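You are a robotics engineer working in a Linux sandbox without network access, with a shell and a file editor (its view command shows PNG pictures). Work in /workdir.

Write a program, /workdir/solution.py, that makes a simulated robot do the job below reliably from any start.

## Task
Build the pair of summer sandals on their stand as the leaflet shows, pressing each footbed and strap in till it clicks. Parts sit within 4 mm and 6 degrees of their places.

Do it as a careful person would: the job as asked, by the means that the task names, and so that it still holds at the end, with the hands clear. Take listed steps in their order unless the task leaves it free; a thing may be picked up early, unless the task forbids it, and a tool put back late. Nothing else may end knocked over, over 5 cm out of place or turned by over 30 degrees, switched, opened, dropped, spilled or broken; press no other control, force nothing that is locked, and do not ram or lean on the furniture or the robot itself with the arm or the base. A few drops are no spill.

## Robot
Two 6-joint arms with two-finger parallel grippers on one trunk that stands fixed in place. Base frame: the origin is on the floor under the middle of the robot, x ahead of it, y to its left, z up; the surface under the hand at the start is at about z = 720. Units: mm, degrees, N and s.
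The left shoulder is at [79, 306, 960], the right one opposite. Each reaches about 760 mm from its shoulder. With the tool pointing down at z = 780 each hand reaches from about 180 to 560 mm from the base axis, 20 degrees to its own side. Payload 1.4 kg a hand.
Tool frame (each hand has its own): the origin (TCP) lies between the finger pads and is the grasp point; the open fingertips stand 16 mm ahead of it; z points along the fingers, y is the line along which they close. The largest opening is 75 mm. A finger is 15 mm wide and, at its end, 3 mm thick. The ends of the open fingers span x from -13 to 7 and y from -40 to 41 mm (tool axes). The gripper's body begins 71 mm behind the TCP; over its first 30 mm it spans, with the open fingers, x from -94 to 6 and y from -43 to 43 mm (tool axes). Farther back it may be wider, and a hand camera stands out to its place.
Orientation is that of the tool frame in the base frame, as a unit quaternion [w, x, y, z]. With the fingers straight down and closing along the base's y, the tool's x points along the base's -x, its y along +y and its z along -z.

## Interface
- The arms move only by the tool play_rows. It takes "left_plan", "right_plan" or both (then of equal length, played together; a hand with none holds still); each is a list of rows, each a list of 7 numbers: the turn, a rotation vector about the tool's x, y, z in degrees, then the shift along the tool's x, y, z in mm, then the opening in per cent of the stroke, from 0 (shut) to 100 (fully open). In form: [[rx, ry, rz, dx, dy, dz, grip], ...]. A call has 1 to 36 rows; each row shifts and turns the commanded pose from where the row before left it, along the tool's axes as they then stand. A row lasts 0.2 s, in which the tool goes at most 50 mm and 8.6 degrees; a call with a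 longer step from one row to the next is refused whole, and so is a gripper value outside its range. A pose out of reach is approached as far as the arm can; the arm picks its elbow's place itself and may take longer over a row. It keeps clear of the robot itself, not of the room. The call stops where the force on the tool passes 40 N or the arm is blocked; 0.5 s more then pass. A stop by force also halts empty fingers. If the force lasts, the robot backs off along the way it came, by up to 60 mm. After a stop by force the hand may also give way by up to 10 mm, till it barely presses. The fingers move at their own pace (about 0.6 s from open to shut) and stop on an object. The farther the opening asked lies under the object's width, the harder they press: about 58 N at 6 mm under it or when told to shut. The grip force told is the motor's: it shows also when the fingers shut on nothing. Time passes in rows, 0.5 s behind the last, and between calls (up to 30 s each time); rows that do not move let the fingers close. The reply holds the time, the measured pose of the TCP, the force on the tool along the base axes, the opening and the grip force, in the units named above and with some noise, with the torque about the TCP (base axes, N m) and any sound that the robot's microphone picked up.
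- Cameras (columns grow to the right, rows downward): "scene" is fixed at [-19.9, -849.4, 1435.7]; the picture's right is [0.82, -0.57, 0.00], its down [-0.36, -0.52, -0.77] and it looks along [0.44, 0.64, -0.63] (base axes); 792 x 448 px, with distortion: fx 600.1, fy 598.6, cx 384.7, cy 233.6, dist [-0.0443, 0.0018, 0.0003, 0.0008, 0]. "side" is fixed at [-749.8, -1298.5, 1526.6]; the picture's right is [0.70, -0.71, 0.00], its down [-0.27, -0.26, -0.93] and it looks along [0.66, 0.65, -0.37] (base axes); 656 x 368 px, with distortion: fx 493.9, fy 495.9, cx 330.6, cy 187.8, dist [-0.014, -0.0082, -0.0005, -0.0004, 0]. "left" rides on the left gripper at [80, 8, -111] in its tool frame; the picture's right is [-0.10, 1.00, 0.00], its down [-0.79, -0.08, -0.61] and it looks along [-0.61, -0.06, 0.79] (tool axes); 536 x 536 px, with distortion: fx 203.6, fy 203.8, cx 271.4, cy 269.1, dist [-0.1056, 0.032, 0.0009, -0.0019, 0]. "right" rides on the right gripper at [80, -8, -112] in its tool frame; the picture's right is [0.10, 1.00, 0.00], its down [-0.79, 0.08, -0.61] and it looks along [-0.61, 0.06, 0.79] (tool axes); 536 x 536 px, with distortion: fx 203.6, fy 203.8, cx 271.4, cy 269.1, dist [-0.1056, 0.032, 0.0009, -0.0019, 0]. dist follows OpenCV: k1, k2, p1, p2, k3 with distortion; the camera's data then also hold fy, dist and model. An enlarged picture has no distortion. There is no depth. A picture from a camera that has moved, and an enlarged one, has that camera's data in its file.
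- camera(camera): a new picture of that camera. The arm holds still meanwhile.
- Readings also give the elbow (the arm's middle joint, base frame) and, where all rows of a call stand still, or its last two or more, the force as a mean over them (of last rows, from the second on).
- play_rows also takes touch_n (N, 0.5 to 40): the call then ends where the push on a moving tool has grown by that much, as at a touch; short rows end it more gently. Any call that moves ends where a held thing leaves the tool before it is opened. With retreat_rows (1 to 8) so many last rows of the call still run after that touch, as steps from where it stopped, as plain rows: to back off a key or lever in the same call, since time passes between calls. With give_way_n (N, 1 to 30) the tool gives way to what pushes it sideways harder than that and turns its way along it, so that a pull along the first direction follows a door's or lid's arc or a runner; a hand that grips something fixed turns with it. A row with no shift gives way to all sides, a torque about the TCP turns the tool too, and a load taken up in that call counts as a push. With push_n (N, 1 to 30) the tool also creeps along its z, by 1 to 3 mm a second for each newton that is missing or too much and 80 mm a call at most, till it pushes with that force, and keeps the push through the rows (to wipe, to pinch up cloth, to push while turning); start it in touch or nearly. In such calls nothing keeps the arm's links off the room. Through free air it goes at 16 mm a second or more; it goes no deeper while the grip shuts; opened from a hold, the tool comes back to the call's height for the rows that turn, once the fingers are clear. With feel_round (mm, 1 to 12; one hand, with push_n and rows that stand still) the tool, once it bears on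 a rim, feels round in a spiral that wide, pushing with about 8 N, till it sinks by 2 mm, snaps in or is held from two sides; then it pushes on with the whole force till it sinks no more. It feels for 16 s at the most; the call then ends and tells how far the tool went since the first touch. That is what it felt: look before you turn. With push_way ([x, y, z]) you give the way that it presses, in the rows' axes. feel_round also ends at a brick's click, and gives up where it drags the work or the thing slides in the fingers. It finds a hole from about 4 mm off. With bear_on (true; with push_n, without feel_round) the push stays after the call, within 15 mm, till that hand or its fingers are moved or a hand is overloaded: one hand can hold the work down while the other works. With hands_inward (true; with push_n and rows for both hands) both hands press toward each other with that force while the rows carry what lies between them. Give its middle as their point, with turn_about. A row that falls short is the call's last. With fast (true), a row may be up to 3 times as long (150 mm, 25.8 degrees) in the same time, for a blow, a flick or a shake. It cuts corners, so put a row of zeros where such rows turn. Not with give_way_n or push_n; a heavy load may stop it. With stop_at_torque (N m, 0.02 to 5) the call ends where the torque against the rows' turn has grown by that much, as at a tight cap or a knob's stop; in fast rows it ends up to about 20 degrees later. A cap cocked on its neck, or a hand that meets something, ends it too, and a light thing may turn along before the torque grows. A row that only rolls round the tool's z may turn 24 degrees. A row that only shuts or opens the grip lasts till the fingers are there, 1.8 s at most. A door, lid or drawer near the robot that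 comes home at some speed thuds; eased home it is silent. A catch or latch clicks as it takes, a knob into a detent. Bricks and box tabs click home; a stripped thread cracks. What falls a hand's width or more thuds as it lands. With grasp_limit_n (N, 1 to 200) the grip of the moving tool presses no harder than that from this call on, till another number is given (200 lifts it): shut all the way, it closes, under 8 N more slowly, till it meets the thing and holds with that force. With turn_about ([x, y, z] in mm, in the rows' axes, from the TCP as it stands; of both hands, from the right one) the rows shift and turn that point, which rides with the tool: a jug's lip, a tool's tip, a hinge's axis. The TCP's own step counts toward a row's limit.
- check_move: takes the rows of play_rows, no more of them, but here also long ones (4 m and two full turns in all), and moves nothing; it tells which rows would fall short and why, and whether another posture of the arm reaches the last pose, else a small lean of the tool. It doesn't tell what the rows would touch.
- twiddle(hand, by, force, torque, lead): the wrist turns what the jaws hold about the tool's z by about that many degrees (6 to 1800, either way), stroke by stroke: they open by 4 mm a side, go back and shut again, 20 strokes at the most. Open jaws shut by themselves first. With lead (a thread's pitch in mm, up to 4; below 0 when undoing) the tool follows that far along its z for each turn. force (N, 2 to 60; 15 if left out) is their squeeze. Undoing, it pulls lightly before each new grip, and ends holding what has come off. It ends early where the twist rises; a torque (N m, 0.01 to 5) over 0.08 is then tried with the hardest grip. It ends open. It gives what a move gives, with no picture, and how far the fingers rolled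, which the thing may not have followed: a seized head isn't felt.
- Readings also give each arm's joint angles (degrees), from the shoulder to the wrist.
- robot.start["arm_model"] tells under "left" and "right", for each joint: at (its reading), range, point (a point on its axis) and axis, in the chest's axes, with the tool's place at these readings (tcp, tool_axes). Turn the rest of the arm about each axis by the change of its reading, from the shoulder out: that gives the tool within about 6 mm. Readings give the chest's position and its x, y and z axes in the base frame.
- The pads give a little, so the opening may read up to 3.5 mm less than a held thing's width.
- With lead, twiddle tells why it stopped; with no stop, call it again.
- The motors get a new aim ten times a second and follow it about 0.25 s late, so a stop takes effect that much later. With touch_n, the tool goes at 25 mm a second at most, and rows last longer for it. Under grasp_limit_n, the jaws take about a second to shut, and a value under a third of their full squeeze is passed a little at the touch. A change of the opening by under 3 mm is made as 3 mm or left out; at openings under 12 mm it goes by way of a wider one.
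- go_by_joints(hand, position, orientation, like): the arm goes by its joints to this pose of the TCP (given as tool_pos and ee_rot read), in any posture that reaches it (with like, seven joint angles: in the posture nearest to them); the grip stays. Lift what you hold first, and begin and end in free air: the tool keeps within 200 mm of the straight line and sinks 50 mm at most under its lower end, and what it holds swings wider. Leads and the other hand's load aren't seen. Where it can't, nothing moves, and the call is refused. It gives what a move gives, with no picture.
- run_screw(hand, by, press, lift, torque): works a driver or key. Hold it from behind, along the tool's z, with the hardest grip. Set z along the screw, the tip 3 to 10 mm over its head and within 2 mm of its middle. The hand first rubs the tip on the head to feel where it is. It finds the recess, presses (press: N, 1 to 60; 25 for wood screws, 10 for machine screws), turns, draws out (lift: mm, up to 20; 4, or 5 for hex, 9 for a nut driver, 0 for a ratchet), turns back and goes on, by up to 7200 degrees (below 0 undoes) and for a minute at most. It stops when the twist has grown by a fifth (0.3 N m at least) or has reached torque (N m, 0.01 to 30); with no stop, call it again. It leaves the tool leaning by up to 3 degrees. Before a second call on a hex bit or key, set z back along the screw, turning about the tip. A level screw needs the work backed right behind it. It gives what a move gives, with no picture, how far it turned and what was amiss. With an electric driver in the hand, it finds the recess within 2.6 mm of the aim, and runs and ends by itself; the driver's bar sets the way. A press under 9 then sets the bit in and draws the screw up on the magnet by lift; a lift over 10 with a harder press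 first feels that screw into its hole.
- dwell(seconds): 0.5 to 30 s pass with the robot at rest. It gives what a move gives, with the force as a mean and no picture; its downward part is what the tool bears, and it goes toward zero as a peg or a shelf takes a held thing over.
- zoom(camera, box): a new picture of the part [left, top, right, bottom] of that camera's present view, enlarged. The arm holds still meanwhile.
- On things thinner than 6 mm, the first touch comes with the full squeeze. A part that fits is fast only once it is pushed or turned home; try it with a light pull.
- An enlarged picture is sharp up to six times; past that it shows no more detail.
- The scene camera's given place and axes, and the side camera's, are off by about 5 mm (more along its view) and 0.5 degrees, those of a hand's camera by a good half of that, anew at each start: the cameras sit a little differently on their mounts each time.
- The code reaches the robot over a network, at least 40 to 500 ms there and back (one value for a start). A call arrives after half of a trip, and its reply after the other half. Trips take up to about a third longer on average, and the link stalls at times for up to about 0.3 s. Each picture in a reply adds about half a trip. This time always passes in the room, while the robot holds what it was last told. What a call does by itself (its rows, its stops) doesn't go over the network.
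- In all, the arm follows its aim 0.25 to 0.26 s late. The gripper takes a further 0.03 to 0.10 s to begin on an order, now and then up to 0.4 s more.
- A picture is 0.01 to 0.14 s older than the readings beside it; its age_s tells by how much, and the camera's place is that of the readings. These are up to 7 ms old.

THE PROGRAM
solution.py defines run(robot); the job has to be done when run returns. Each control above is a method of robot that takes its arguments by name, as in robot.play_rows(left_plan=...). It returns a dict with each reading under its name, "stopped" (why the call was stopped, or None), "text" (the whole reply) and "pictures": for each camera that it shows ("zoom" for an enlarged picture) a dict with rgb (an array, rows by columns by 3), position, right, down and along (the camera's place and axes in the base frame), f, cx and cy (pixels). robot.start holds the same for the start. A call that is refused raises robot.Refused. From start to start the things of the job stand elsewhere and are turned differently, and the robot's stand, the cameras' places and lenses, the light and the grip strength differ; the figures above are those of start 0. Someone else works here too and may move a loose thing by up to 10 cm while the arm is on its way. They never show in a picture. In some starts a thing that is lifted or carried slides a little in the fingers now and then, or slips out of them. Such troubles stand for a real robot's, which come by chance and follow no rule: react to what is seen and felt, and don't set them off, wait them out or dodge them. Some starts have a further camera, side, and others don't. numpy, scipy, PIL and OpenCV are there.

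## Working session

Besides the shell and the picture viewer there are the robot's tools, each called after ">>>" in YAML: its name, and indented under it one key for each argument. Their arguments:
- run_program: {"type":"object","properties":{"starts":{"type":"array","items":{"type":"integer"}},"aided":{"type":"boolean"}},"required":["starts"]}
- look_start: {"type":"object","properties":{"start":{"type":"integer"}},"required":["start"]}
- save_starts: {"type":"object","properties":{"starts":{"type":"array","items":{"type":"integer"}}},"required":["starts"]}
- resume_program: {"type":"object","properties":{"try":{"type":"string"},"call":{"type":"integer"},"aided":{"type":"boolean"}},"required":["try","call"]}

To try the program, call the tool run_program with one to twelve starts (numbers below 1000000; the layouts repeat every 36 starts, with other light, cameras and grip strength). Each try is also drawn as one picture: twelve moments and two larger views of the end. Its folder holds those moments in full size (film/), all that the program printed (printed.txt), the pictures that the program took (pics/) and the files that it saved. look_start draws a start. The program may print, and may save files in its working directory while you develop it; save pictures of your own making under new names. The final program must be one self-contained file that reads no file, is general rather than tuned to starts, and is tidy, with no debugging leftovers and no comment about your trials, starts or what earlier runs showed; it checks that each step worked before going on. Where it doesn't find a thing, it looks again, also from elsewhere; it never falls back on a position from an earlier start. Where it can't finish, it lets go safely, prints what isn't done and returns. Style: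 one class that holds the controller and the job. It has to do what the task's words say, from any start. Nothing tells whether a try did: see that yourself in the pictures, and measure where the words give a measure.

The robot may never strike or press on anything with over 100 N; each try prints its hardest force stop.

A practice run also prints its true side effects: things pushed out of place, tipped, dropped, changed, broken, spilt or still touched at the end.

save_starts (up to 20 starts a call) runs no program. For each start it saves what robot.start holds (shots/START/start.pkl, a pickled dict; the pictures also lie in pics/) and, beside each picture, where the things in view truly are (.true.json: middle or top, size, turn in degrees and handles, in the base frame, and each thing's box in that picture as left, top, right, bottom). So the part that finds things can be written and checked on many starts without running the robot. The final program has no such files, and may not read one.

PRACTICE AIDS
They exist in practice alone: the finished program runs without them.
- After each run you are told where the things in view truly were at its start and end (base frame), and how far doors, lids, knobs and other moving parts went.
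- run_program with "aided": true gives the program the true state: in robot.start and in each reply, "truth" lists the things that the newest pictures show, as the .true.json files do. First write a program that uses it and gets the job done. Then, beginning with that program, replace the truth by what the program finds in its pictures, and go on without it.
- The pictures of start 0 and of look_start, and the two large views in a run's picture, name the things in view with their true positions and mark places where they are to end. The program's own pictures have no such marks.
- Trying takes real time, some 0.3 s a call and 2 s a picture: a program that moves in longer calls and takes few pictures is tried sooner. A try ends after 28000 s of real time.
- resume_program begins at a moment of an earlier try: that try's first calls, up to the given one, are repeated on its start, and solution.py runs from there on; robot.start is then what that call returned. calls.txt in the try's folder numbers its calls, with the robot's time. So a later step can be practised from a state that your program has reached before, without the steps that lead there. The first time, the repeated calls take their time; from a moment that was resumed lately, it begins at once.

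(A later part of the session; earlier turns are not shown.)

```bash
cd /workdir; cat src/a_geometry.py src/b_shapes.py
```

```text
"""Builds a pair of summer sandals on their stand with two arms and their hand cameras."""
from functools import lru_cache
from types import SimpleNamespace as Record

import cv2
import numpy as np
from scipy.spatial.transform import Rotation

# ----------------------------------------------------------------------------- poses (mm, degrees)


def pose(turn=(0, 0, 0), shift=(0, 0, 0)):
    """The 4 x 4 pose of a rotation vector and a shift; both may be stacks."""
    turn, shift = np.broadcast_arrays(np.asarray(turn, float), np.asarray(shift, float))
    T = np.zeros(turn.shape[:-1] + (4, 4))
    matrices = Rotation.from_rotvec(np.radians(turn).reshape(-1, 3)).as_matrix()
    T[..., :3, :3] = matrices.reshape(turn.shape + (3,))
    T[..., :3, 3] = shift
    T[..., 3, 3] = 1
    return T


def at(x=0, y=0, z=0):
    return pose(shift=np.stack(np.broadcast_arrays(x, y, z), -1))


def turned(x=0, y=0, z=0):
    return pose(np.stack(np.broadcast_arrays(x, y, z), -1))


def step(v):
    """The pose of six numbers, the turn first."""
    v = np.asarray(v, float)
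    return pose(v[..., :3], v[..., 3:])


def numbers(T):
    """The reverse of step."""
    turn = Rotation.from_matrix(T[..., :3, :3].reshape(-1, 3, 3)).as_rotvec(degrees=True)
    return np.concatenate([turn.reshape(T.shape[:-2] + (3,)), T[..., :3, 3]], -1)


inv = np.linalg.inv
norm = np.linalg.norm


def apply(T, points):
    return np.asarray(points, float) @ np.swapaxes(T[..., :3, :3], -1, -2) + (
        T[..., None, :3, 3] if T.ndim > 2 else T[:3, 3])


def unit(v):
    return v / (norm(v, axis=-1, keepdims=True) + 1e-12)


def between(A, B, parts):
    """Poses on the straight way from A to B, at these fractions of it."""
    return A @ step(np.multiply.outer(parts, numbers(inv(A) @ B)))


def apart(A, B):
    """The angle and the distance between two poses."""
    v = numbers(inv(A) @ B)
    return norm(v[..., :3], axis=-1), norm(v[..., 3:], axis=-1)


# ----------------------------------------------------------------------------- the arms

SIDE = {"left": 1, "right": -1}
JOINT_LOW = np.array([-148, -88, 2, -88, 2, -118.0])
JOINT_HIGH = np.array([173, 118, 175, 88, 178, 118.0])
UPPER_ARM, FOREARM = 264, np.hypot(245, 60)
FLANGE = pose((0, 180, 0), (-44, 0, -166.3))


def links(hand, q):
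    """The frames of the six links and of the tool at the joint angles q (the shoulder's first)."""
    s, q = SIDE[hand], np.moveaxis(np.asarray(q, float), -1, 0)
    frames = [at(60, 300 * s, 960) @ turned(z=-s * q[0])]
    for link in (at(20) @ turned(y=q[1]), at(z=264) @ turned(y=q[2] - 90), at(245, 0, 60) @ turned(y=q[3] - 90),
                 at(z=-74) @ turned(x=s * (q[4] - 90)), turned(z=s * q[5]), FLANGE):
        frames.append(frames[-1] @ link)
    return frames


def joints(hand, T):
    """The joint angles for tool poses, and the room left to the nearest limit (below 0: out of reach)."""
    s, x, z = SIDE[hand], T[..., :3, 0], T[..., :3, 2]
    wrist = T[..., :3, 3] - 44 * x - 166.3 * z - (60, 300 * s, 960)
    yaw = np.arctan2(wrist[..., 1], wrist[..., 0])
    c, n = np.cos(yaw), np.sin(yaw)
    z_out, z_side = z[..., 0] * c + z[..., 1] * n, z[..., 1] * c - z[..., 0] * n
    x_out, x_side = x[..., 0] * c + x[..., 1] * n, x[..., 1] * c - x[..., 0] * n
    pitch, swing = np.arctan2(-z_out, -z[..., 2]), np.arcsin(np.clip(z_side, -1, 1))
    out = np.hypot(wrist[..., 0], wrist[..., 1]) - 20 + 74 * np.sin(pitch)
    up = wrist[..., 2] + 74 * np.cos(pitch)
    span = np.hypot(out, up)
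    bend = np.arccos(np.clip((span ** 2 - UPPER_ARM ** 2 - FOREARM ** 2) / (2 * UPPER_ARM * FOREARM), -1, 1))
    shoulder = np.arctan2(out, up) - np.arctan2(FOREARM * np.sin(bend), UPPER_ARM + FOREARM * np.cos(bend))
    elbow = bend + np.arctan2(60, 245)
    roll = np.arctan2(-x_side * np.cos(swing) - (x_out * np.sin(pitch) + x[..., 2] * np.cos(pitch)) * np.sin(swing),
                      x[..., 2] * np.sin(pitch) - x_out * np.cos(pitch))
    q = np.degrees(np.stack([-s * yaw, shoulder, elbow, (pitch - shoulder - elbow) % (2 * np.pi) - np.pi,
                             np.pi / 2 + s * swing, s * roll], -1))
    return q, np.minimum(np.minimum(q - JOINT_LOW, JOINT_HIGH - q).min(-1), (UPPER_ARM + FOREARM - span) / 1.5)


# ----------------------------------------------------------------------------- shapes, made of six-sided cells

FELT, TABLE, WOOD, PRINT, CORK, SOLE, TAN, BRASS, RED, WHITE, BLUE, GREY, OTHER = range(13)
FACES = np.array([[0, 1, 2, 3], [4, 5, 6, 7], [0, 1, 5, 4], [1, 2, 6, 5], [2, 3, 7, 6], [3, 0, 4, 7]])


def along_edges(starts, ends, spacing):
    """Evenly spaced points on line segments, and the segments' directions there."""
    starts, ends = starts.reshape(-1, 3), ends.reshape(-1, 3)
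    counts = np.round(norm(ends - starts, axis=1) / spacing + 0.2).astype(int)
    index = np.repeat(np.arange(len(counts)), counts)
    parts = (np.arange(len(index)) - np.repeat(np.cumsum(counts) - counts, counts) + 0.5) / counts[index]
    return starts[index] + (ends - starts)[index] * parts[:, None], unit(ends - starts)[index]


def loft(sections, material, spacing=None, ribs=False):
    """A solid through a row of quadrilaterals; with a spacing, its edges are looked for in pictures."""
    sections = np.asarray(sections, float)
    corners = np.concatenate([sections[:-1], sections[1:]], 1)
    faces, centres = corners[:, FACES], corners.mean(1)
    normals = unit(np.cross(faces[:, :, 2] - faces[:, :, 0], faces[:, :, 3] - faces[:, :, 1]))
    normals *= np.sign(((faces.mean(2) - centres[:, None]) * normals).sum(-1))[..., None]
    rings = sections if ribs else sections[[0, -1]]
    points, tangents = along_edges(np.concatenate([sections[:-1], rings]),
                                   np.concatenate([sections[1:], np.roll(rings, 1, 1)]), spacing or 1e9)
    return Record(corners=corners, centres=centres, radii=norm(corners - centres[:, None], axis=2).max(1),
                  normals=normals, offsets=(normals * faces.mean(2)).sum(-1), points=points, tangents=tangents,
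                  materials=np.full(len(corners), material))


def join(shapes):
    shapes = list(shapes)
    return Record(**{key: np.concatenate([vars(s)[key] for s in shapes]) for key in vars(shapes[0])})


def placed(shape, T):
    normals = shape.normals @ T[:3, :3].T
    return Record(**{**vars(shape), "corners": apply(T, shape.corners), "centres": apply(T, shape.centres),
                     "normals": normals, "offsets": shape.offsets + normals @ T[:3, 3],
                     "points": apply(T, shape.points), "tangents": shape.tangents @ T[:3, :3].T})


def block(x, y, levels, material, spacing=None):
    """An upright block about (x, y); each level gives a height and the half sizes there."""
    signs = ((-1, -1), (1, -1), (1, 1), (-1, 1))
    return loft([[(x + i * a, y + j * b, z) for i, j in signs] for z, a, b in levels], material, spacing)


def cast(shape, rays):
    """Depth, material and normal where rays from the origin first meet a shape."""
    i, j = np.nonzero((shape.centres ** 2).sum(1) - (rays @ shape.centres.T) ** 2 < shape.radii ** 2)
    rate = np.einsum("pkj,pj->pk", shape.normals[j], rays[i]) + 1e-12
    depths = shape.offsets[j] / rate
    entries = np.where(rate < 0, depths, -np.inf)
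    entry = entries.max(1)
    hits = np.nonzero((entry < np.where(rate > 0, depths, np.inf).min(1)) & (entry > 0))[0]
    hits = hits[np.argsort(-entry[hits])]
    depth, material, normal = np.full(len(rays), 1e4), np.full(len(rays), OTHER), np.zeros((len(rays), 3))
    depth[i[hits]], material[i[hits]] = entry[hits], shape.materials[j[hits]]
    normal[i[hits]] = shape.normals[j[hits], entries[hits].argmax(1)]
    return depth, material, normal


def clearance(shape, points, radii=0.0, enough=20.0):
    """How far a set of balls stays off a shape."""
    radii = np.broadcast_to(radii, points.shape[:-1]).ravel()
    points = points.reshape(-1, 3)
    room = (radii.max() + enough)
    near = np.nonzero((shape.corners.min(1) < points.max(0) + room).all(1)
                      & (shape.corners.max(1) > points.min(0) - room).all(1))[0]
    centres = shape.centres[near]
    squares = (points ** 2).sum(1)[:, None] - 2 * points @ centres.T + (centres ** 2).sum(1)
    i, j = np.nonzero(squares < (shape.radii[near] + radii[:, None] + enough) ** 2)
    gaps = (np.einsum("pkj,pj->pk", shape.normals[near[j]], points[i]) - shape.offsets[near[j]]).max(1)
    gaps = np.maximum(gaps, np.sqrt(np.abs(squares[i, j])) - shape.radii[near[j]])
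    return (gaps - radii[i]).min(initial=enough)


# The sole of the right sandal from heel to toe: y, x of its inner side, x of its outer side.
SOLE_OUTLINE = np.array([
    (-117.4, -7.9, 10.8), (-111.3, -18.3, 20.1), (-105.5, -23.1, 24.8), (-95, -27.5, 29.3), (-83, -29.6, 31.0),
    (-60, -26.0, 30.2), (-40, -23.1, 29.7), (-24, -21.9, 29.7), (-12, -23.6, 30.6), (5, -29.2, 33.5),
    (20, -35.2, 36.9), (33, -40.7, 40.4), (42, -43.0, 41.0), (60, -45.1, 38.9), (78, -47.7, 35.9),
    (89.6, -45.5, 29.2), (99.5, -42.1, 21.7), (109.7, -35.3, 9.6), (115.5, -27.1, -0.8), (117.3, -21.9, -5.6)])
PINS = ((30.7, -83.5), (101, -83.5), (36.5, -107), (96, -107), (16.5, 97.5), (96, 98.7))
STAND_TOP, SANDAL_OFFSET = 14, 65
PLATFORM_TOP, RECESS_FLOOR, SOCKET_TOP, FOOTBED_TOP = 24, 18, 21, 12
TANG, STRAP_WIDTH, STRAP_WALL = 17.0, 20, 3.0
# For each strap: the x and y of its middle in the right sandal, half its span, its arch's height and squareness.
STRAPS = {
    "red": Record(x=-6.53, y=80.84, half=46.58, rise=33.5, power=2.6, material=RED),
    "white": Record(x=-0.70, y=38.96, half=48.62, rise=49.5, power=2.6, material=WHITE),
    "blue": Record(x=2.89, y=-7.2, half=38.05, rise=69.5, power=2.6, material=BLUE)}
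# A finger from its tip to its root: z, x of its front and back edges, y of its inner and outer faces.
FINGER = np.array([(16, 5.2, -3.8, 0, 1.6), (14.8, 6, -5.5, 0, 2.0), (-11, 6, -24.6, 0, 5.5),
                   (-26, 6, -40.5, 0.6, 10.5), (-38, 6, -54, 1.2, 15), (-48, 6, -72, 1.7, 19),
                   (-55, 6, -90, 2, 22), (-71, 6, -94, 2, 24)])


def sole_ring(mirror, inset, z):
    """The sole's outline, drawn in by inset: up its outer side and down its inner side."""
    y, inner, outer = SOLE_OUTLINE.T
    ring = np.concatenate([np.c_[outer, y], np.c_[inner, y][::-1]])
    normals = unit(np.roll(ring, -1, 0) - ring) @ [[0, -1], [1, 0]]
    mitres = normals + np.roll(normals, 1, 0)
    ring = ring - inset * mitres / (mitres * normals).sum(1, keepdims=True)
    return np.c_[ring * (mirror, 1), np.full(len(ring), z)]


def sole_slab(mirror, lower, upper, material, spacing=None):
    """A layer in the sole's shape; lower and upper give the inset and the height of its faces."""
    low, high, n = sole_ring(mirror, *lower), sole_ring(mirror, *upper), len(SOLE_OUTLINE)
    return loft(np.stack([low[:n], high[:n], high[::-1][:n], low[::-1][:n]], 1), material, spacing)


def stand_shape():
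    shapes = [block(0, 0, [(0, 131, 131), (STAND_TOP - 1.2, 131, 131)], WOOD, 9),
              block(0, 0, [(STAND_TOP - 1.2, 131, 131), (STAND_TOP, 129.8, 129.8)], WOOD)]
    for mirror in (1, -1):
        mark = sole_slab(mirror, (0, STAND_TOP - 0.5), (0, STAND_TOP + 0.02), PRINT, 9)
        on_top = mark.points[:, 2] > STAND_TOP
        mark.points, mark.tangents = mark.points[on_top], mark.tangents[on_top]
        shapes.append(placed(mark, at(mirror * SANDAL_OFFSET)))
        shapes += [block(mirror * x, y, [(STAND_TOP, 3.7, 3.7), (STAND_TOP + 9, 2.2, 2.2)], BRASS) for x, y in PINS]
    return join(shapes)


def platform_shape(mirror):
    rim = np.stack([sole_ring(mirror, *corner) for corner in
                    ((0, RECESS_FLOOR), (0, PLATFORM_TOP), (1.1, PLATFORM_TOP), (3.3, RECESS_FLOOR))], 1)
    rim = loft(np.concatenate([rim, rim[:1]]), CORK, 9)
    on_top = rim.points[:, 2] > PLATFORM_TOP - 0.1
    rim.points, rim.tangents = rim.points[on_top], rim.tangents[on_top]
    shapes = [sole_slab(mirror, (0, 0), (0, 3.8), SOLE, 9), sole_slab(mirror, (0, 3.8), (0, RECESS_FLOOR), CORK), rim]
    for strap in STRAPS.values():
        shapes += [block(mirror * strap.x + end * strap.half, strap.y, [(2, 4.7, 10.5), (SOCKET_TOP, 4.7, 10.5)],
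                         BRASS, 6) for end in (1, -1)]
    return join(shapes)


def footbed_shape(mirror):
    inset = 4.2
    return join([sole_slab(mirror, (inset + 1.3, 0), (inset, 1.3), TAN, 8),
                 sole_slab(mirror, (inset, 1.3), (inset, 10.5), TAN),
                 sole_slab(mirror, (inset, 10.5), (inset + 1.5, FOOTBED_TOP), TAN, 8)])


def arch(strap, count=21):
    """Points and outward normals of the middle of a strap's wall; x runs along its span, z up from the tangs."""
    angles = np.linspace(0, np.pi, 2001)
    line = np.c_[strap.half * np.sign(np.cos(angles)) * np.abs(np.cos(angles)) ** (2 / strap.power),
                 0 * angles, strap.rise * np.abs(np.sin(angles)) ** (2 / strap.power)]
    lengths = np.r_[0, np.cumsum(norm(np.diff(line, axis=0), axis=1))]
    index = np.minimum(np.searchsorted(lengths, np.linspace(0, lengths[-1], count)), len(line) - 1)
    return line[index], np.cross((0, 1, 0), unit(np.gradient(line, axis=0)))[index]


def strap_shape(strap):
    line, normals = arch(strap)
    sections = [line + normals * i * STRAP_WALL / 2 + (0, j * STRAP_WIDTH / 2, 0)
                for i, j in ((1, 1), (1, -1), (-1, -1), (-1, 1))]
    levels = [(-TANG, 0.6, 6.5), (2 - TANG, 1.4, 7.6), (0, 1.4, 7.6)]
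    return join([loft(np.stack(sections, 1), strap.material, 4, ribs=True)]
                + [block(end * strap.half, 0, levels, BRASS, 2.5) for end in (1, -1)])


def gripper_shape(opening, spacing=None):
    shapes = [block(-44, 0, [(-101, 50, 43), (-71, 50, 43)], GREY)]
    for side in (1, -1):
        sections = np.array([[(x, side * (opening / 2 + y), z) for x, y in
                              ((front, inner), (front, outer), (back, outer), (back, inner))]
                             for z, front, back, inner, outer in FINGER])
        shapes += [loft(sections[:4], GREY, spacing), loft(sections[3:], GREY)]
    return join(shapes)


def board_shape():
    """The felt board with its strap holders; the origin lies on the felt."""
    shapes = [block(0, 0, [(-9, 440, 165), (-0.1, 440, 165)], WOOD, 25), block(0, 0, [(-1, 435, 160), (0, 435, 160)], FELT, 25)]
    for side in (1, -1):
        for end in (1, -1):
            shapes += [block(side * x + end * STRAPS[name].half, -135, [(0, 7, 11), (8, 7, 11)], WOOD)
                       for name, x in (("blue", 255), ("white", 380))]
            shapes.append(block(side * 418, 45 + end * STRAPS["red"].half, [(0, 11, 7), (8, 11, 7)], WOOD))
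    return join(shapes)


def limb_balls(hand, q, camera):
    """Balls that cover the arm from the elbow to the gripper's motor, with the camera and its stick."""
    frames = links(hand, q)
    stick = np.linspace((-15, 0, -150), camera, 9)
    groups = ((frames[2], np.linspace((0, 0, 0), (245, 0, 60), 7), 45), (frames[3], [(0, 0, -37), (45, 0, -74)], 40),
              (frames[6], np.linspace((-44, 0, -112), (-44, 0, -166), 4), 33), (frames[6], stick[:-1], 10),
              (frames[6], stick[-1:], 20))
    return (np.concatenate([apply(T, centres) for T, centres, _ in groups], -2),
            np.concatenate([[radius] * len(centres) for _, centres, radius in groups]))


@lru_cache
def gripper_balls(opening):
    """Points over the skin of the gripper, dense at the fingertips, and the room to keep round each."""
    body, *fingers = gripper_shape(opening).corners
    grid = np.array([(x, y, z) for x in np.linspace(-94, 6, 8) for y in np.linspace(-43, 43, 7) for z in (-71, -101)])
    fingers = np.array(fingers)
    points = np.concatenate([along_edges(fingers[:, :4], fingers[:, 4:], 3.5)[0], fingers[:, :4].reshape(-1, 3), grid,
                             along_edges(fingers[:, :4], np.roll(fingers[:, :4], 1, 1), 9)[0]])
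    return points, np.clip(-points[:, 2] / 50, 0, 1.5)


# ----------------------------------------------------------------------------- ways to hold the parts


def hold(T, width, gap, away, cost):
    """A tool pose in a part's frame, the width held, the play to open by, and the way that the hand comes from."""
    return Record(T=T, width=width, opening=width + gap, away=np.array(away, float), cost=cost)


def tip_at(attitude, point, direction):
    """The tool pose of this attitude whose fingertips reach just as far as point, along direction."""
    tips = apply(attitude, [(6, 0, 15.5), (-4.6, 0, 15.5)])
    middle = tips.mean(0)
    return at(*(point - middle - np.asarray(direction) * ((tips - middle) @ direction).max())) @ attitude


def sole_holds(mirror, inset, level, stations):
    """Across a sole's narrow part, with the fingertips level above its underside."""
    holds = []
    for rank, y in enumerate(stations):
        inner, outer = (np.interp([y - 8, y + 8], SOLE_OUTLINE[:, 0], SOLE_OUTLINE[:, k]) for k in (1, 2))
        middle = mirror * (inner + outer) / 2
        for yaw in (90, -90):
            for lean in range(-21, 50, 7):
                attitude = turned(z=yaw - np.degrees((middle[1] - middle[0]) / 16)) @ turned(y=180 - lean)
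                T = tip_at(attitude, np.array([middle.mean(), y, level]), (0, 0, -1))
                holds += [hold(T, (outer - inner).mean() - 2 * inset, gap, (0, 0, 1),
                               rank + (lean / 25) ** 2 + 2 * (gap < 12)) for gap in (18, 9)]
    return holds


def strap_holds(strap):
    """From above by the two edges of the crown, or from either side by the faces of the wall."""
    holds = []
    for half_turn in (turned(), turned(z=180)):
        for lean in range(-45, 46, 15):
            T = half_turn @ at(z=strap.rise) @ turned(y=180 - lean) @ at(5, 0, -4)
            holds.append(hold(T, STRAP_WIDTH, 14, (0, 0, 1), (lean / 30) ** 2))
        line, normals = arch(strap, 13)
        for k in (6, 1, 3, 9, 11):
            for flip in (1, -1):
                closing = flip * normals[k]
                wall = np.eye(4)
                wall[:3, :3] = np.c_[np.cross(closing, (0, 1, 0)), closing, (0, 1, 0)]
                for swing in range(-15, 46, 10):
                    for depth in (6, 2):
                        attitude = wall @ turned(y=-swing)
                        point = line[k] + (0, depth, 0) + wall[:3, 0] * 6 * np.tan(np.radians(18 - swing))
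                        holds.append(hold(half_turn @ tip_at(attitude, point, (0, 1, 0)), STRAP_WALL, 18,
                                          half_turn[:3, 1] * -1, 1 + ((swing - 15) / 30) ** 2 + 2 * (depth < 4) + (k != 6)))
                        holds[-1].aside = k != 6
    return holds
```

```bash
cd /workdir; cat src/c_vision.py src/e_seeing.py
```

```text
# ----------------------------------------------------------------------------- fitting shapes to pictures

COLOURS = np.array([(55, 88, 95), (150, 118, 78), (170, 135, 88), (100, 78, 56), (170, 145, 108), (185, 180, 168),
                    (170, 138, 90), (125, 100, 40), (135, 25, 32), (185, 183, 180), (35, 55, 140), (50, 52, 56),
                    (120, 115, 110)])
# Brightness and two hues from logarithms of red, green and blue. Shade changes the first, so it counts little.
TONE_AXES = np.array([[0.13, 0.13, 0.13], [0.7, 0, -0.7], [-0.5, 1.0, -0.5]], np.float32)


def tones(rgb):
    return np.log(np.asarray(rgb, np.float32) + 14) @ TONE_AXES.T


PALETTE = tones(COLOURS)


def picture(data):
    return Record(tones=tones(data["rgb"]), f=data["f"], centre=np.array([data["cx"], data["cy"]]) - 0.5,
                  size=np.array(data["rgb"].shape[1::-1]), slopes={})


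def pixels(pic, points):
    return points[..., :2] / np.maximum(points[..., 2:], 5) * pic.f + pic.centre


def in_view(pic, uv, border=0):
    return ((uv > border) & (uv < pic.size - 1 - border)).all(-1)


def lookup(image, uv):
    u = np.clip(uv[..., 0] + 0.5, 0, image.shape[1] - 1).astype(np.int32)
    v = np.clip(uv[..., 1] + 0.5, 0, image.shape[0] - 1).astype(np.int32)
    return image.reshape((-1,) + image.shape[2:]).take(v * image.shape[1] + u, axis=0)


def crossways(points, tangents):
    """The normals, in the picture, of edges given in the camera's frame."""
    along = unit(tangents[..., :2] - points[..., :2] / np.maximum(points[..., 2:], 5) * tangents[..., 2:])
    return np.stack([along[..., 1], -along[..., 0]], -1)


def visible_edges(pic, shape, Z, around):
    """The edges that a shape at Z shows among the things around it, with the change of tone to expect."""
    own = placed(shape, Z)
    scene = join([own, around])
    sight = np.cross(own.tangents, unit(own.points))
    index = np.nonzero(in_view(pic, pixels(pic, own.points), 2) & (norm(sight, axis=1) > 0.3))[0]
    points, aside = own.points[index], 0.15 * unit(sight[index])
    (depth_a, stuff_a, normal_a), (depth_b, stuff_b, normal_b) = (cast(scene, unit(points + s * aside)) for s in (1, -1))
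    contrast = PALETTE[stuff_a] - PALETTE[stuff_b]
    signed = (norm(contrast, axis=1) > 0.17) & (stuff_a != OTHER) & (stuff_b != OTHER)
    drawn = signed | (stuff_a != stuff_b) | (np.abs(depth_a - depth_b) > 6) | ((normal_a * normal_b).sum(1) < 0.5)
    keep = drawn & (np.abs(np.minimum(depth_a, depth_b) - norm(points, axis=1)) < 1.5)
    contrast = np.where(signed[:, None], unit(contrast), (1, 0, 0))
    return Record(points=shape.points[index[keep]], tangents=shape.tangents[index[keep]], signed=signed[keep],
                  contrast=contrast[keep].astype(np.float32), weights=np.where(signed[keep], 1, 0.35))


def edge_scores(pic, edges, poses, blur):
    """For each pose, how much of the edges lies on changes of tone that run their way."""
    if blur not in pic.slopes:
        soft = cv2.GaussianBlur(pic.tones, (0, 0), blur)
        pic.slopes[blur] = np.stack([cv2.Sobel(soft, -1, 1, 0), cv2.Sobel(soft, -1, 0, 1)], -1) * (blur * 0.3)
    pick = slice(None, None, len(edges.points) // 200 + 1)
    points = apply(poses, edges.points[pick]).astype(np.float32)
    normals = crossways(points, (edges.tangents[pick] @ np.swapaxes(poses[:, :3, :3], 1, 2)).astype(np.float32))
    uv = pixels(pic, points)
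    slope = (lookup(pic.slopes[blur], uv) * edges.contrast[pick, :, None]).sum(2)
    across = slope[..., 0] * normals[..., 0] + slope[..., 1] * normals[..., 1]
    along = np.abs(slope[..., 0] * normals[..., 1] - slope[..., 1] * normals[..., 0])
    across = np.where(edges.signed[pick], across, np.abs(across))
    fits = np.maximum(across - along, 0) / (np.abs(across) + along + np.where(edges.signed[pick], 0.06, 0.03))
    return (fits * in_view(pic, uv)) @ edges.weights[pick] / edges.weights[pick].sum()


def find_edges(pic, edges, Z, reach):
    """Where each edge point shows in the picture, up to about reach pixels off; its normal; how clear it is."""
    points = apply(Z, edges.points)
    uv, normals = pixels(pic, points), crossways(points, edges.tangents @ Z[:3, :3].T)
    offsets = np.arange(-2 * reach - 2, 2 * reach + 2.1, 0.5)
    soft, profiles = cv2.GaussianBlur(pic.tones, (0, 0), 0.8), 0
    for aside in (-3, -1.5, 0, 1.5, 3):
        grid = (uv + aside * normals[:, ::-1] * (1, -1))[:, None] + offsets[:, None] * normals[:, None]
        profiles += cv2.remap(soft, grid.astype(np.float32), None, cv2.INTER_LINEAR, borderMode=cv2.BORDER_REPLICATE)
    slopes = np.gradient(np.einsum("nkc,nc->nk", profiles / 5, edges.contrast), 0.5, axis=1)
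    slopes = np.where(edges.signed[:, None], slopes, np.abs(slopes))
    before, here, after = slopes[:, :-2], slopes[:, 1:-1], slopes[:, 2:]
    peaks = np.where((here >= before) & (here > after), np.maximum(here, 0), 0)
    best = np.arange(len(uv)), (peaks * np.exp(-0.5 * (offsets[1:-1] / reach) ** 2)).argmax(1)
    vertex = 0.25 * (before - after)[best] / np.minimum((before - 2 * here + after)[best], -1e-9)
    clear = np.clip((peaks[best] - 0.006) / np.where(edges.signed, 0.02, 0.012), 0, 1)
    return uv + (offsets[1:-1][best[1]] + np.clip(vertex, -0.25, 0.25))[:, None] * normals, normals, clear


def search(pic, edges, Z, covariance, rng):
    """The best fitting pose near Z, by sampling ever more finely round the best ones so far."""
    root = np.linalg.cholesky(covariance)
    draws = rng.normal(size=(1200, 6))
    draws[0] = 0
    shifts = pixels(pic, apply(Z @ step(draws[:60] @ root.T), edges.points[::5]))
    spread = np.sqrt(((shifts - shifts[0]) ** 2).sum(-1).mean())
    for blur in (12, 8, 6, 4, 3, 2, 1.5):
        if blur <= max(spread * 0.6, 2):
            scores = edge_scores(pic, edges, Z @ step(draws @ root.T), blur) - 0.003 * (draws ** 2).sum(1)
            best = draws[np.argsort(-scores)[:16]]
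            scatter = rng.normal(size=(320, 6)) * min(0.5, 1.3 * blur / spread)
            mixes = (best[rng.integers(16, size=320)] - best[rng.integers(16, size=320)]) * rng.random((320, 1)) ** 2
            draws = np.concatenate([best, np.repeat(best, 20, 0) + scatter * rng.random((320, 1)) + mixes])
    return Z @ step(best[0] @ root.T)


def fit(pic, shape, guess, covariance, around, rng):
    """Fits a shape's pose in the camera's frame. Gives the pose, what the picture tells of it, and a quality."""
    Z, prior = guess, inv(covariance)
    edges = visible_edges(pic, shape, Z, around)
    if edges.weights.sum() > 12:
        Z = search(pic, edges, Z, covariance, rng)
    for reach in (4, 2.5, 1.5):
        edges = visible_edges(pic, shape, Z, around) if reach > 2 else edges
        if edges.weights.sum() <= 12:
            return Record(Z=guess, quality=0.0, count=0)
        found, normals, clear = find_edges(pic, edges, Z, reach)
        noise = np.hypot(0.5, 0.2 * pic.f / apply(Z, edges.points)[:, 2])
        share = min(1, 40 / edges.weights.sum())
        for _ in range(4):
            misses = ((pixels(pic, apply(Z @ step(1e-3 * np.eye(7, 6, -1)), edges.points)) - found) * normals).sum(-1)
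            miss, slopes = misses[0] / noise, (misses[1:] - misses[0]) / 1e-3 / noise
            weights = share * edges.weights * clear / (1 + (miss * 2 / reach) ** 2) ** 2
            information, pull = (slopes * weights) @ slopes.T, -(slopes * weights) @ miss
            change = np.linalg.solve(information + prior, pull - prior @ numbers(inv(guess) @ Z))
            Z = Z @ step(change)
    quality = (edges.weights * clear * np.exp(-0.5 * (miss / 1.5) ** 2)).sum() / edges.weights.sum()
    return Record(Z=Z, information=information, pull=pull - information @ change, quality=quality,
                  count=edges.weights.sum())


GOOD_FIT = {"fingers": 0.4, "board": 0.3, "stand": 0.45, "platform": 0.35, "footbed": 0.4, "strap": 0.4}

    # ------------------------------------------------------------------------- seeing

    def zoom(self, arm, points, margin):
        """An enlarged picture of points, given in the camera's frame; None if they are out of its view."""
        lens, size = arm.lens, np.array(arm.lens["rgb"].shape[1::-1])
        points = points[points[:, 2] > 0.45 * norm(points, axis=1)]
        matrix = np.array([[lens["f"], 0, lens["cx"]], [0, lens["fy"], lens["cy"]], [0, 0, 1]])
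        if len(points) < 2:
            return None
        uv = cv2.projectPoints(points, np.zeros(3), np.zeros(3), matrix, np.array(lens["dist"], float))[0][:, 0]
        border = margin * lens["f"] / np.median(points[:, 2])
        low, high = np.maximum(uv.min(0) - border, 0.08 * size), np.minimum(uv.max(0) + border, size * (0.92, 0.7))
        if (high - low).min() < 8:
            return None
        return picture(self.robot.zoom(camera=arm.hand, box=[int(v) for v in (*low, *high)])["pictures"]["zoom"])

    def surroundings(self, arm, thing):
        """All but this thing, in the frame of the arm's camera."""
        scene = join([self.scene([thing], [self.other(arm)]), placed(gripper_shape(arm.opening), self.tool(arm))])
        return placed(scene, inv(self.camera(arm)))

    def look(self, arm, thing, pic=None):
        """Finds a thing's pose in a picture from where the arm stands, and takes it in if it fits well."""
        def predict(state):
            return inv(self.camera(arm, state)) @ self.where(thing, state)
        guess, spread = predict(self.state), 2.5 * self.spread_of(predict) + np.diag([0.3] * 3 + [0.5] * 3) ** 2
        if pic is None:
            pic = self.zoom(arm, apply(guess, thing.shape.points), 6 + 1.5 * np.sqrt(np.diag(spread)[3:].max()))
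        if pic is None:
            return False
        result = fit(pic, thing.shape, guess, spread, self.surroundings(arm, thing), self.rng)
        if result.quality < GOOD_FIT[thing.kind]:
            return False
        self.absorb(predict, result)
        return True

    def look_at_fingers(self, arm):
        """Finds how the camera sits on the hand."""
        def predict(state):
            return inv(arm.mount @ step(state[..., arm.slot][..., MOUNT]))
        shape, guess = gripper_shape(arm.opening, 1.5), predict(self.state)
        pic = self.zoom(arm, apply(guess, shape.points), 10)
        nothing = block(0, 0, [(-20, 1, 1), (-10, 1, 1)], OTHER)
        result = fit(pic, shape, guess, 1.5 * self.spread_of(predict) + 0.01 * np.eye(6), nothing, self.rng)
        if result.quality >= GOOD_FIT["fingers"]:
            self.absorb(predict, result)
        return result.quality >= GOOD_FIT["fingers"]

    def viewpoints(self, arm, target, distances, count=2500):
        """Tool poses in reach whose camera has the target in the free part of its view."""
        azimuth, height = self.rng.uniform(0, 2 * np.pi, count), self.rng.uniform(0.35, 1, count)
        sight = -np.c_[np.sqrt(1 - height ** 2)[:, None] * np.c_[np.cos(azimuth), np.sin(azimuth)], height]
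        aside = unit(np.cross(sight, self.rng.normal(size=(count, 3))))
        tools = np.tile(np.eye(4), (count, 1, 1))
        tools[:, :3, :3] = np.stack([np.cross(aside, sight), aside, sight], -1)
        tools = tools @ turned(self.rng.uniform(-15, 15, count), self.rng.uniform(5, 16, count))
        tools[:, :3, 3] = target - sight * self.rng.uniform(*distances, (count, 1)) - tools[:, :3, :3] @ arm.mount[:3, 3]
        q, room = self.solve(arm, tools)
        return tools[(room > 10) & (np.abs(q[:, 4] - 90) < 55) & (tools[:, 0, 3] > 200)]

    def inspect(self, arm, thing, distances=(190, 300), choices=10):
        """Goes to where a look at the thing promises to tell most, and looks."""
        def predict(state):
            return self.where(thing, state)
        T, spread = predict(self.state), self.spread_of(predict)
        scene = self.scene([arm.load], [self.other(arm)], keep_out=True)
        around = self.scene([thing], [self.other(arm)])
        wide = Record(f=400, centre=np.array([500, 600]), size=np.array([1000, 800]))
        tools = self.viewpoints(arm, apply(T, thing.shape.points).mean(0), distances)
        effort = norm((self.solve(arm, tools)[0] - arm.q) * (1, 1, 1, 0.7, 0.7, 0.5), axis=1)
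        rated = []
        for k in np.argsort(effort * self.rng.uniform(0.3, 1, len(tools)))[:150]:
            if self.room_for(arm, tools[k], STROKE, scene, enough=35) < 35:
                continue
            camera = tools[k] @ arm.mount
            Z = inv(camera) @ T
            edges = visible_edges(wide, thing.shape, Z, placed(join([around, placed(gripper_shape(STROKE), tools[k])]), inv(camera)))
            normals = crossways(apply(Z, edges.points), edges.tangents @ Z[:3, :3].T)
            moves = (pixels(wide, apply(Z @ step(1e-3 * np.eye(7, 6, -1)), edges.points)) * normals).sum(-1)
            slopes = (moves[1:] - moves[0]) / 1e-3
            left = np.trace(inv(inv(spread + np.eye(6)) + (slopes * edges.weights) @ slopes.T / 10))
            sight = unit(camera[:3, 3] - T[:3, 3])
            stale = sum(max(0, sight @ other - 0.8) * 10 for other in thing.shunned[-4:])
            rated.append((np.log(left) + effort[k] / 150 + stale, k, sight))
            if len(rated) == choices:
                break
        if not rated:
            return False
        _, k, sight = min(rated, key=lambda entry: entry[0])
        thing.shunned.append(sight)
        self.travel(arm, tools[k], STROKE)
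        return self.look(arm, thing)
```

```bash
cd /workdir; cat src/d_control.py
```

```text
# ----------------------------------------------------------------------------- the controller and the job

TABLE_Z, FELT_Z = 720, 729
STROKE, HOVER = 75, 50
# What is unknown about an arm, and by how much: joint offsets, its base, the camera's mount, sag, and play.
OFFSETS, BASE, MOUNT, SAG, PLAY = slice(0, 6), slice(6, 12), slice(12, 18), slice(18, 22), slice(22, 28)
PLAY_SPREAD = np.array([0.08, 0.08, 0.08, 0.12, 0.12, 0.15])
ARM_SPREAD = np.r_[[1.8] * 6, 0.8, 1, 0.5, 3, 3, 3, 0.35, 0.35, 0.35, 3, 3, 5, 0.15, 0.15, 0.3, 0.4, PLAY_SPREAD]
LINK_MASSES = ((1.2, (0, 0, 130)), (0.9, (120, 0, 50)), (0.45, (20, 0, -55)), (0.4, (0, 0, -15)), (0.7, (-3, 0, -75)))
WORK_CENTRE = at(450, 0, 740)
PARKED = np.array([-40, 0, 95, 80, 90, 0.0])


def weight_torques(hand, q):
    """The torques (N m) that the arm's own weight puts on its second to fifth joints."""
    frames = links(hand, q)[1:6]
    axes = [T[..., :3, 1] for T in frames[:3]] + [SIDE[hand] * frames[3][..., :3, 0]]
    centres = [(T @ np.r_[centre, 1])[..., :3] for T, (_, centre) in zip(frames, LINK_MASSES)]
    return np.stack([sum((np.cross(centres[k] - frames[j][..., :3, 3], (0, 0, -0.00981 * LINK_MASSES[k][0])) * axis).sum(-1)
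                         for k in range(j, 5)) for j, axis in enumerate(axes)], -1)


class SandalBuilder:
    """Keeps a running estimate of the arms' errors and of where all things are, and builds the sandals with it."""

    def __init__(self, robot):
        self.robot, self.rng = robot, np.random.default_rng(1)
        self.state, self.covariance = np.zeros(0), np.zeros((0, 0))
        self.arms = [self.new_arm(hand) for hand in SIDE]
        self.things, self.clicks = [], 0
        self.board = self.new_thing("board", "board", board_shape())
        self.stand = self.new_thing("stand", "stand", stand_shape())
        self.steps = [[], []] + [[] for _ in STRAPS]
        for side, mirror in (("left", -1), ("right", 1)):
            platform = self.new_thing(f"{side} platform", "platform", platform_shape(mirror),
                                      sole_holds(mirror, 0, 7, (-42, -52)))
            footbed = self.new_thing(f"{side} footbed", "footbed", footbed_shape(mirror),
                                     sole_holds(mirror, 4.2, 4, (-28, -42)))
            seats = [(platform, self.stand, at(mirror * SANDAL_OFFSET, 0, STAND_TOP)), (footbed, platform, at(z=RECESS_FLOOR))]
            seats += [(self.new_thing(f"{colour} strap", "strap", strap_shape(strap), strap_holds(strap), strap), platform,
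                       at(mirror * strap.x, strap.y, SOCKET_TOP)) for colour, strap in STRAPS.items()]
            for tasks, (part, parent, T) in zip(self.steps, seats):
                tasks.append(Record(name=part.name, parent=parent, T=T, side=side, done=False))

    def new_arm(self, hand):
        lens = self.robot.start["pictures"][hand]
        arm = Record(hand=hand, lens=lens, slot=self.allot(ARM_SPREAD), q=None, grip=100.0, load=None)
        self.read(arm, self.robot.start)
        camera = at(*lens["position"])
        camera[:3, :3] = Rotation.from_matrix(np.c_[lens["right"], lens["down"], lens["along"]]).as_matrix()
        arm.mount, arm.command, arm.lead = inv(arm.reading) @ camera, arm.reading, np.eye(4)
        return arm

    def new_thing(self, name, kind, shape, holds=(), strap=None):
        self.things.append(Record(name=name, kind=kind, shape=shape, holds=holds, strap=strap, origin=None, holder=None,
                                  slot=self.allot(np.ones(6)), seat=None, fixed=False, shunned=[]))
        return self.things[-1]

    # ------------------------------------------------------------------------- the estimate

    def allot(self, spread):
        """Adds unknowns to the estimate and tells their place in it."""
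        slot = slice(len(self.state), len(self.state) + len(spread))
        self.state, self.covariance = np.pad(self.state, (0, len(spread))), np.pad(self.covariance, (0, len(spread)))
        self.covariance[slot, slot] = np.diag(np.square(spread))
        return slot

    def assume(self, thing, T, spread, holder=None):
        """Starts a thing's estimate afresh at T, in the room or in a hand, with a spread along those axes."""
        thing.origin, thing.holder = T, holder
        self.state[thing.slot] = self.covariance[thing.slot] = self.covariance[:, thing.slot] = 0
        self.doubt(thing, spread)

    def doubt(self, thing, spread):
        axes = np.kron(np.eye(2), thing.origin[:3, :3])
        self.covariance[thing.slot, thing.slot] += axes.T @ np.diag(np.square(spread)) @ axes

    def tool(self, arm, state=None):
        """Where the tool truly is."""
        errors = (self.state if state is None else state)[..., arm.slot]
        q = arm.q + errors[..., OFFSETS] + errors[..., PLAY]
        q[..., 1:5] += errors[..., SAG] * weight_torques(arm.hand, arm.q)
        return WORK_CENTRE @ step(errors[..., BASE]) @ inv(WORK_CENTRE) @ links(arm.hand, q)[-1]

    def camera(self, arm, state=None):
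        errors = (self.state if state is None else state)[..., arm.slot]
        return self.tool(arm, state) @ arm.mount @ step(errors[..., MOUNT])

    def where(self, thing, state=None):
        T = thing.origin @ step((self.state if state is None else state)[..., thing.slot])
        return T if thing.holder is None else self.tool(thing.holder, state) @ T

    def solve(self, arm, T):
        """The joint readings at which the tool truly is at T, and the room left to the arm's limits."""
        errors = self.state[arm.slot]
        q, room = joints(arm.hand, WORK_CENTRE @ inv(step(errors[BASE])) @ inv(WORK_CENTRE) @ T)
        q[..., 1:5] -= errors[SAG] * weight_torques(arm.hand, q)
        q -= errors[OFFSETS] + errors[PLAY]
        return q, np.minimum(room, np.minimum(q - JOINT_LOW, JOINT_HIGH - q).min(-1))

    def linearise(self, predict, state):
        """A predicted pose, and how it changes with each unknown."""
        poses = predict(state + 1e-3 * np.eye(len(state) + 1, len(state), -1))
        return poses[0], numbers(inv(poses[0]) @ poses[1:]).T / 1e-3

    def spread_of(self, predict):
        slopes = self.linearise(predict, self.state)[1]
        return slopes @ self.covariance @ slopes.T

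    def absorb(self, predict, result):
        """Takes a fitted pose into the estimate: an iterated Kalman step."""
        state = self.state
        for _ in range(3):
            Z, slopes = self.linearise(predict, state)
            spread = slopes @ self.covariance @ slopes.T
            spread += np.diag(np.r_[[0.08] * 3, [0.15] * 3] ** 2 + 0.002 * np.diag(spread))
            gain = self.covariance @ slopes.T @ inv(np.eye(6) + result.information @ spread)
            miss = numbers(inv(Z) @ result.Z) + slopes @ (state - self.state)
            state = self.state + gain @ (result.information @ miss + result.pull)
        covariance = self.covariance - gain @ result.information @ slopes @ self.covariance
        self.state, self.covariance = state, (covariance + covariance.T) / 2

    def scene(self, without=(), arms=(), keep_out=False):
        """The table, the known things and these arms as one shape; with keep_out, also where no hand may go."""
        shapes = [block(450, 0, [(TABLE_Z - 40, 420, 1000), (TABLE_Z, 420, 1000)], TABLE)]
        shapes += [placed(thing.shape, self.where(thing)) for thing in self.things
                   if thing.origin is not None and not any(thing is other for other in without)]
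        for arm in arms:
            shapes.append(placed(gripper_shape(arm.opening), self.tool(arm)))
            centres, radii = limb_balls(arm.hand, joints(arm.hand, self.tool(arm))[0], arm.mount[:3, 3])
            shapes += [block(x, y, [(z - r, r, r), (z + r, r, r)], GREY) for (x, y, z), r in zip(centres, 0.85 * radii)]
        if keep_out and self.board.origin is not None:
            leaflet = loft([[(x, y + lean, z) for x, y in ((-300, 185), (300, 185), (300, 400), (-300, 400))]
                            for z, lean in ((-9, 0), (270, 80))], OTHER)
            shapes.append(placed(leaflet, self.where(self.board)))
        return join(shapes)

    def other(self, arm):
        return self.arms[arm is self.arms[0]]

    # ------------------------------------------------------------------------- moving

    def read(self, arm, reply):
        w, x, y, z = reply[f"{arm.hand}_ee_rot"]
        arm.reading = pose(Rotation.from_quat([x, y, z, w]).as_rotvec(degrees=True), reply[f"{arm.hand}_tool_pos"])
        arm.opening, before, arm.q = reply[f"{arm.hand}_opening"], arm.q, joints(arm.hand, arm.reading)[0]
        if before is not None:
            kept = np.exp(-norm(arm.q - before) / 40)
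            play = np.arange(len(self.state))[arm.slot][PLAY]
            self.state[play] *= kept
            self.covariance[play] *= kept
            self.covariance[:, play] *= kept
            self.covariance[play, play] += (1 - kept ** 2) * PLAY_SPREAD ** 2

    def play(self, arm, poses, **options):
        """Leads the command through these poses, in the frame of the readings. Tells why it stopped, if it did."""
        path = [arm.command]
        for T in poses:
            angle, distance = apart(path[-1], T)
            count = int(max(angle / 8, distance / 45)) + 1
            path += list(between(path[-1], T, np.arange(1, count + 1) / count))
        path = np.array(path)
        rows = np.c_[numbers(inv(path[:-1]) @ path[1:]), np.full(len(path) - 1, arm.grip)]
        for first in range(0, len(rows), 36):
            reply = self.robot.play_rows(**{f"{arm.hand}_plan": rows[first:first + 36].tolist()}, **options)
            self.read(arm, reply)
            self.clicks += "click" in reply["text"]
            if reply["stopped"]:
                line = np.concatenate([between(A, B, np.linspace(0, 1, 60)) for A, B in zip(path, path[1:])])
                angles, distances = apart(line, arm.reading @ arm.lead)
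                arm.command = line[np.argmin(distances + angles)]
                return reply["stopped"]
        arm.command = path[-1]
        return None

    def aim(self, arm, T):
        """The reading at which the tool truly is at T."""
        q, room = self.solve(arm, T)
        if np.min(room) < 0:
            raise RuntimeError(f"a pose is out of the {arm.hand} arm's reach")
        return links(arm.hand, q)[-1]

    def slide(self, arm, T, pace=8, **options):
        """Goes straight to T, by pace mm a row."""
        start, end = arm.command @ inv(arm.lead), self.aim(arm, T)
        angle, distance = apart(start, end)
        count = int(max(distance, 3 * angle) / pace) + 1
        return self.play(arm, between(start, end, np.arange(1, count + 1) / count) @ arm.lead, **options)

    def settle(self, arm, T, tolerance=0.8, tries=6):
        """Works off what the joints' friction leaves between the tool and T. Gives the distance that remains."""
        for attempt in range(tries + 1):
            miss = inv(arm.reading) @ self.aim(arm, T)
            angle, distance = apart(np.eye(4), miss)
            if np.hypot(distance, angle) < tolerance or attempt == tries:
                break
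            if distance > 25 or self.play(arm, [arm.command @ step(0.8 * numbers(miss))]):
                raise RuntimeError(f"the {arm.hand} arm is held up")
        arm.lead = inv(arm.reading) @ arm.command
        return np.hypot(distance, angle)

    def relax(self, arm):
        """Stops leaning on whatever the hand touches."""
        if apart(arm.command, arm.reading @ arm.lead)[1] > 2:
            self.play(arm, [arm.reading @ arm.lead])

    def set_opening(self, arm, opening):
        arm.grip = float(np.clip(100 * opening / STROKE, 0, 100))
        self.play(arm, [arm.command])

    def room_for(self, arm, tools, opening, scene, load=None, enough=12.0):
        """How far the arm, and a load given in the tool's frame, stay off a scene at these tool poses."""
        tools = tools.reshape(-1, 4, 4)
        points, radii = gripper_balls(round(opening))
        if load is not None:
            points, radii = np.concatenate([points, load]), np.r_[radii, np.zeros(len(load))]
        limbs, sizes = limb_balls(arm.hand, joints(arm.hand, tools)[0], arm.mount[:3, 3])
        room = clearance(scene, limbs, sizes, enough)
        for T in tools:
            if room < 0:
                break
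            room = min(room, clearance(scene, apply(T, points), radii, enough))
        return room

    def travel(self, arm, T, opening=None):
        """Goes by the joints to T, round whatever is in the way."""
        start, load = self.tool(arm), None
        if arm.load is not None:
            load = apply(inv(start) @ self.where(arm.load), arm.load.shape.points[::3])
        scene = self.scene([arm.load], [self.other(arm)], keep_out=True)
        widest = max(arm.opening, opening or 0)
        needed = min(14, self.room_for(arm, np.array([start, T]), widest, scene, load, 20) - 1.5)
        ends = joints(arm.hand, np.array([start, T]))[0]
        for rise, inward in ((0, 0), (40, 0), (80, 0.1), (130, 0.15), (130, 0.3), (200, 0.3), (220, 0.5)):
            raised = np.array([start, T])
            raised[:, :2, 3] += inward * ((60, 300 * SIDE[arm.hand]) - raised[:, :2, 3])
            raised[:, 2, 3] = np.maximum(raised[:, 2, 3], raised[:, 2, 3].min() + rise)
            corners = np.array([ends[0], *np.clip(joints(arm.hand, raised)[0], JOINT_LOW + 6, JOINT_HIGH - 6), ends[1]])
            lengths = np.r_[0, np.cumsum(norm(np.diff(corners, axis=0) * (1.5, 1.5, 1, 0.8, 0.8, 0.6), axis=1) + 1e-6)]
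            parts = (1 - np.cos(np.linspace(0, np.pi, int(lengths[-1] / 3.5) + 4))) / 2
            route = np.stack([np.interp(parts * lengths[-1], lengths, column) for column in corners.T], 1)
            if self.room_for(arm, links(arm.hand, route)[-1], widest, scene, load, 15) >= needed:
                break
        else:
            raise RuntimeError(f"no free way for the {arm.hand} arm")
        if opening is not None:
            arm.grip = 100 * opening / STROKE
        readings = route + np.linspace(arm.q - ends[0], self.solve(arm, T)[0] - ends[1], len(route))
        arm.command, arm.lead = arm.reading, np.eye(4)
        stopped = self.play(arm, links(arm.hand, readings[1:])[-1])
        if stopped or apart(self.tool(arm), T)[1] > 25:
            raise RuntimeError(f"the {arm.hand} arm didn't get there: {stopped}")

    def park(self, arm):
        if np.abs(arm.q - PARKED).max() > 10:
            self.travel(arm, links(arm.hand, PARKED)[-1])
```

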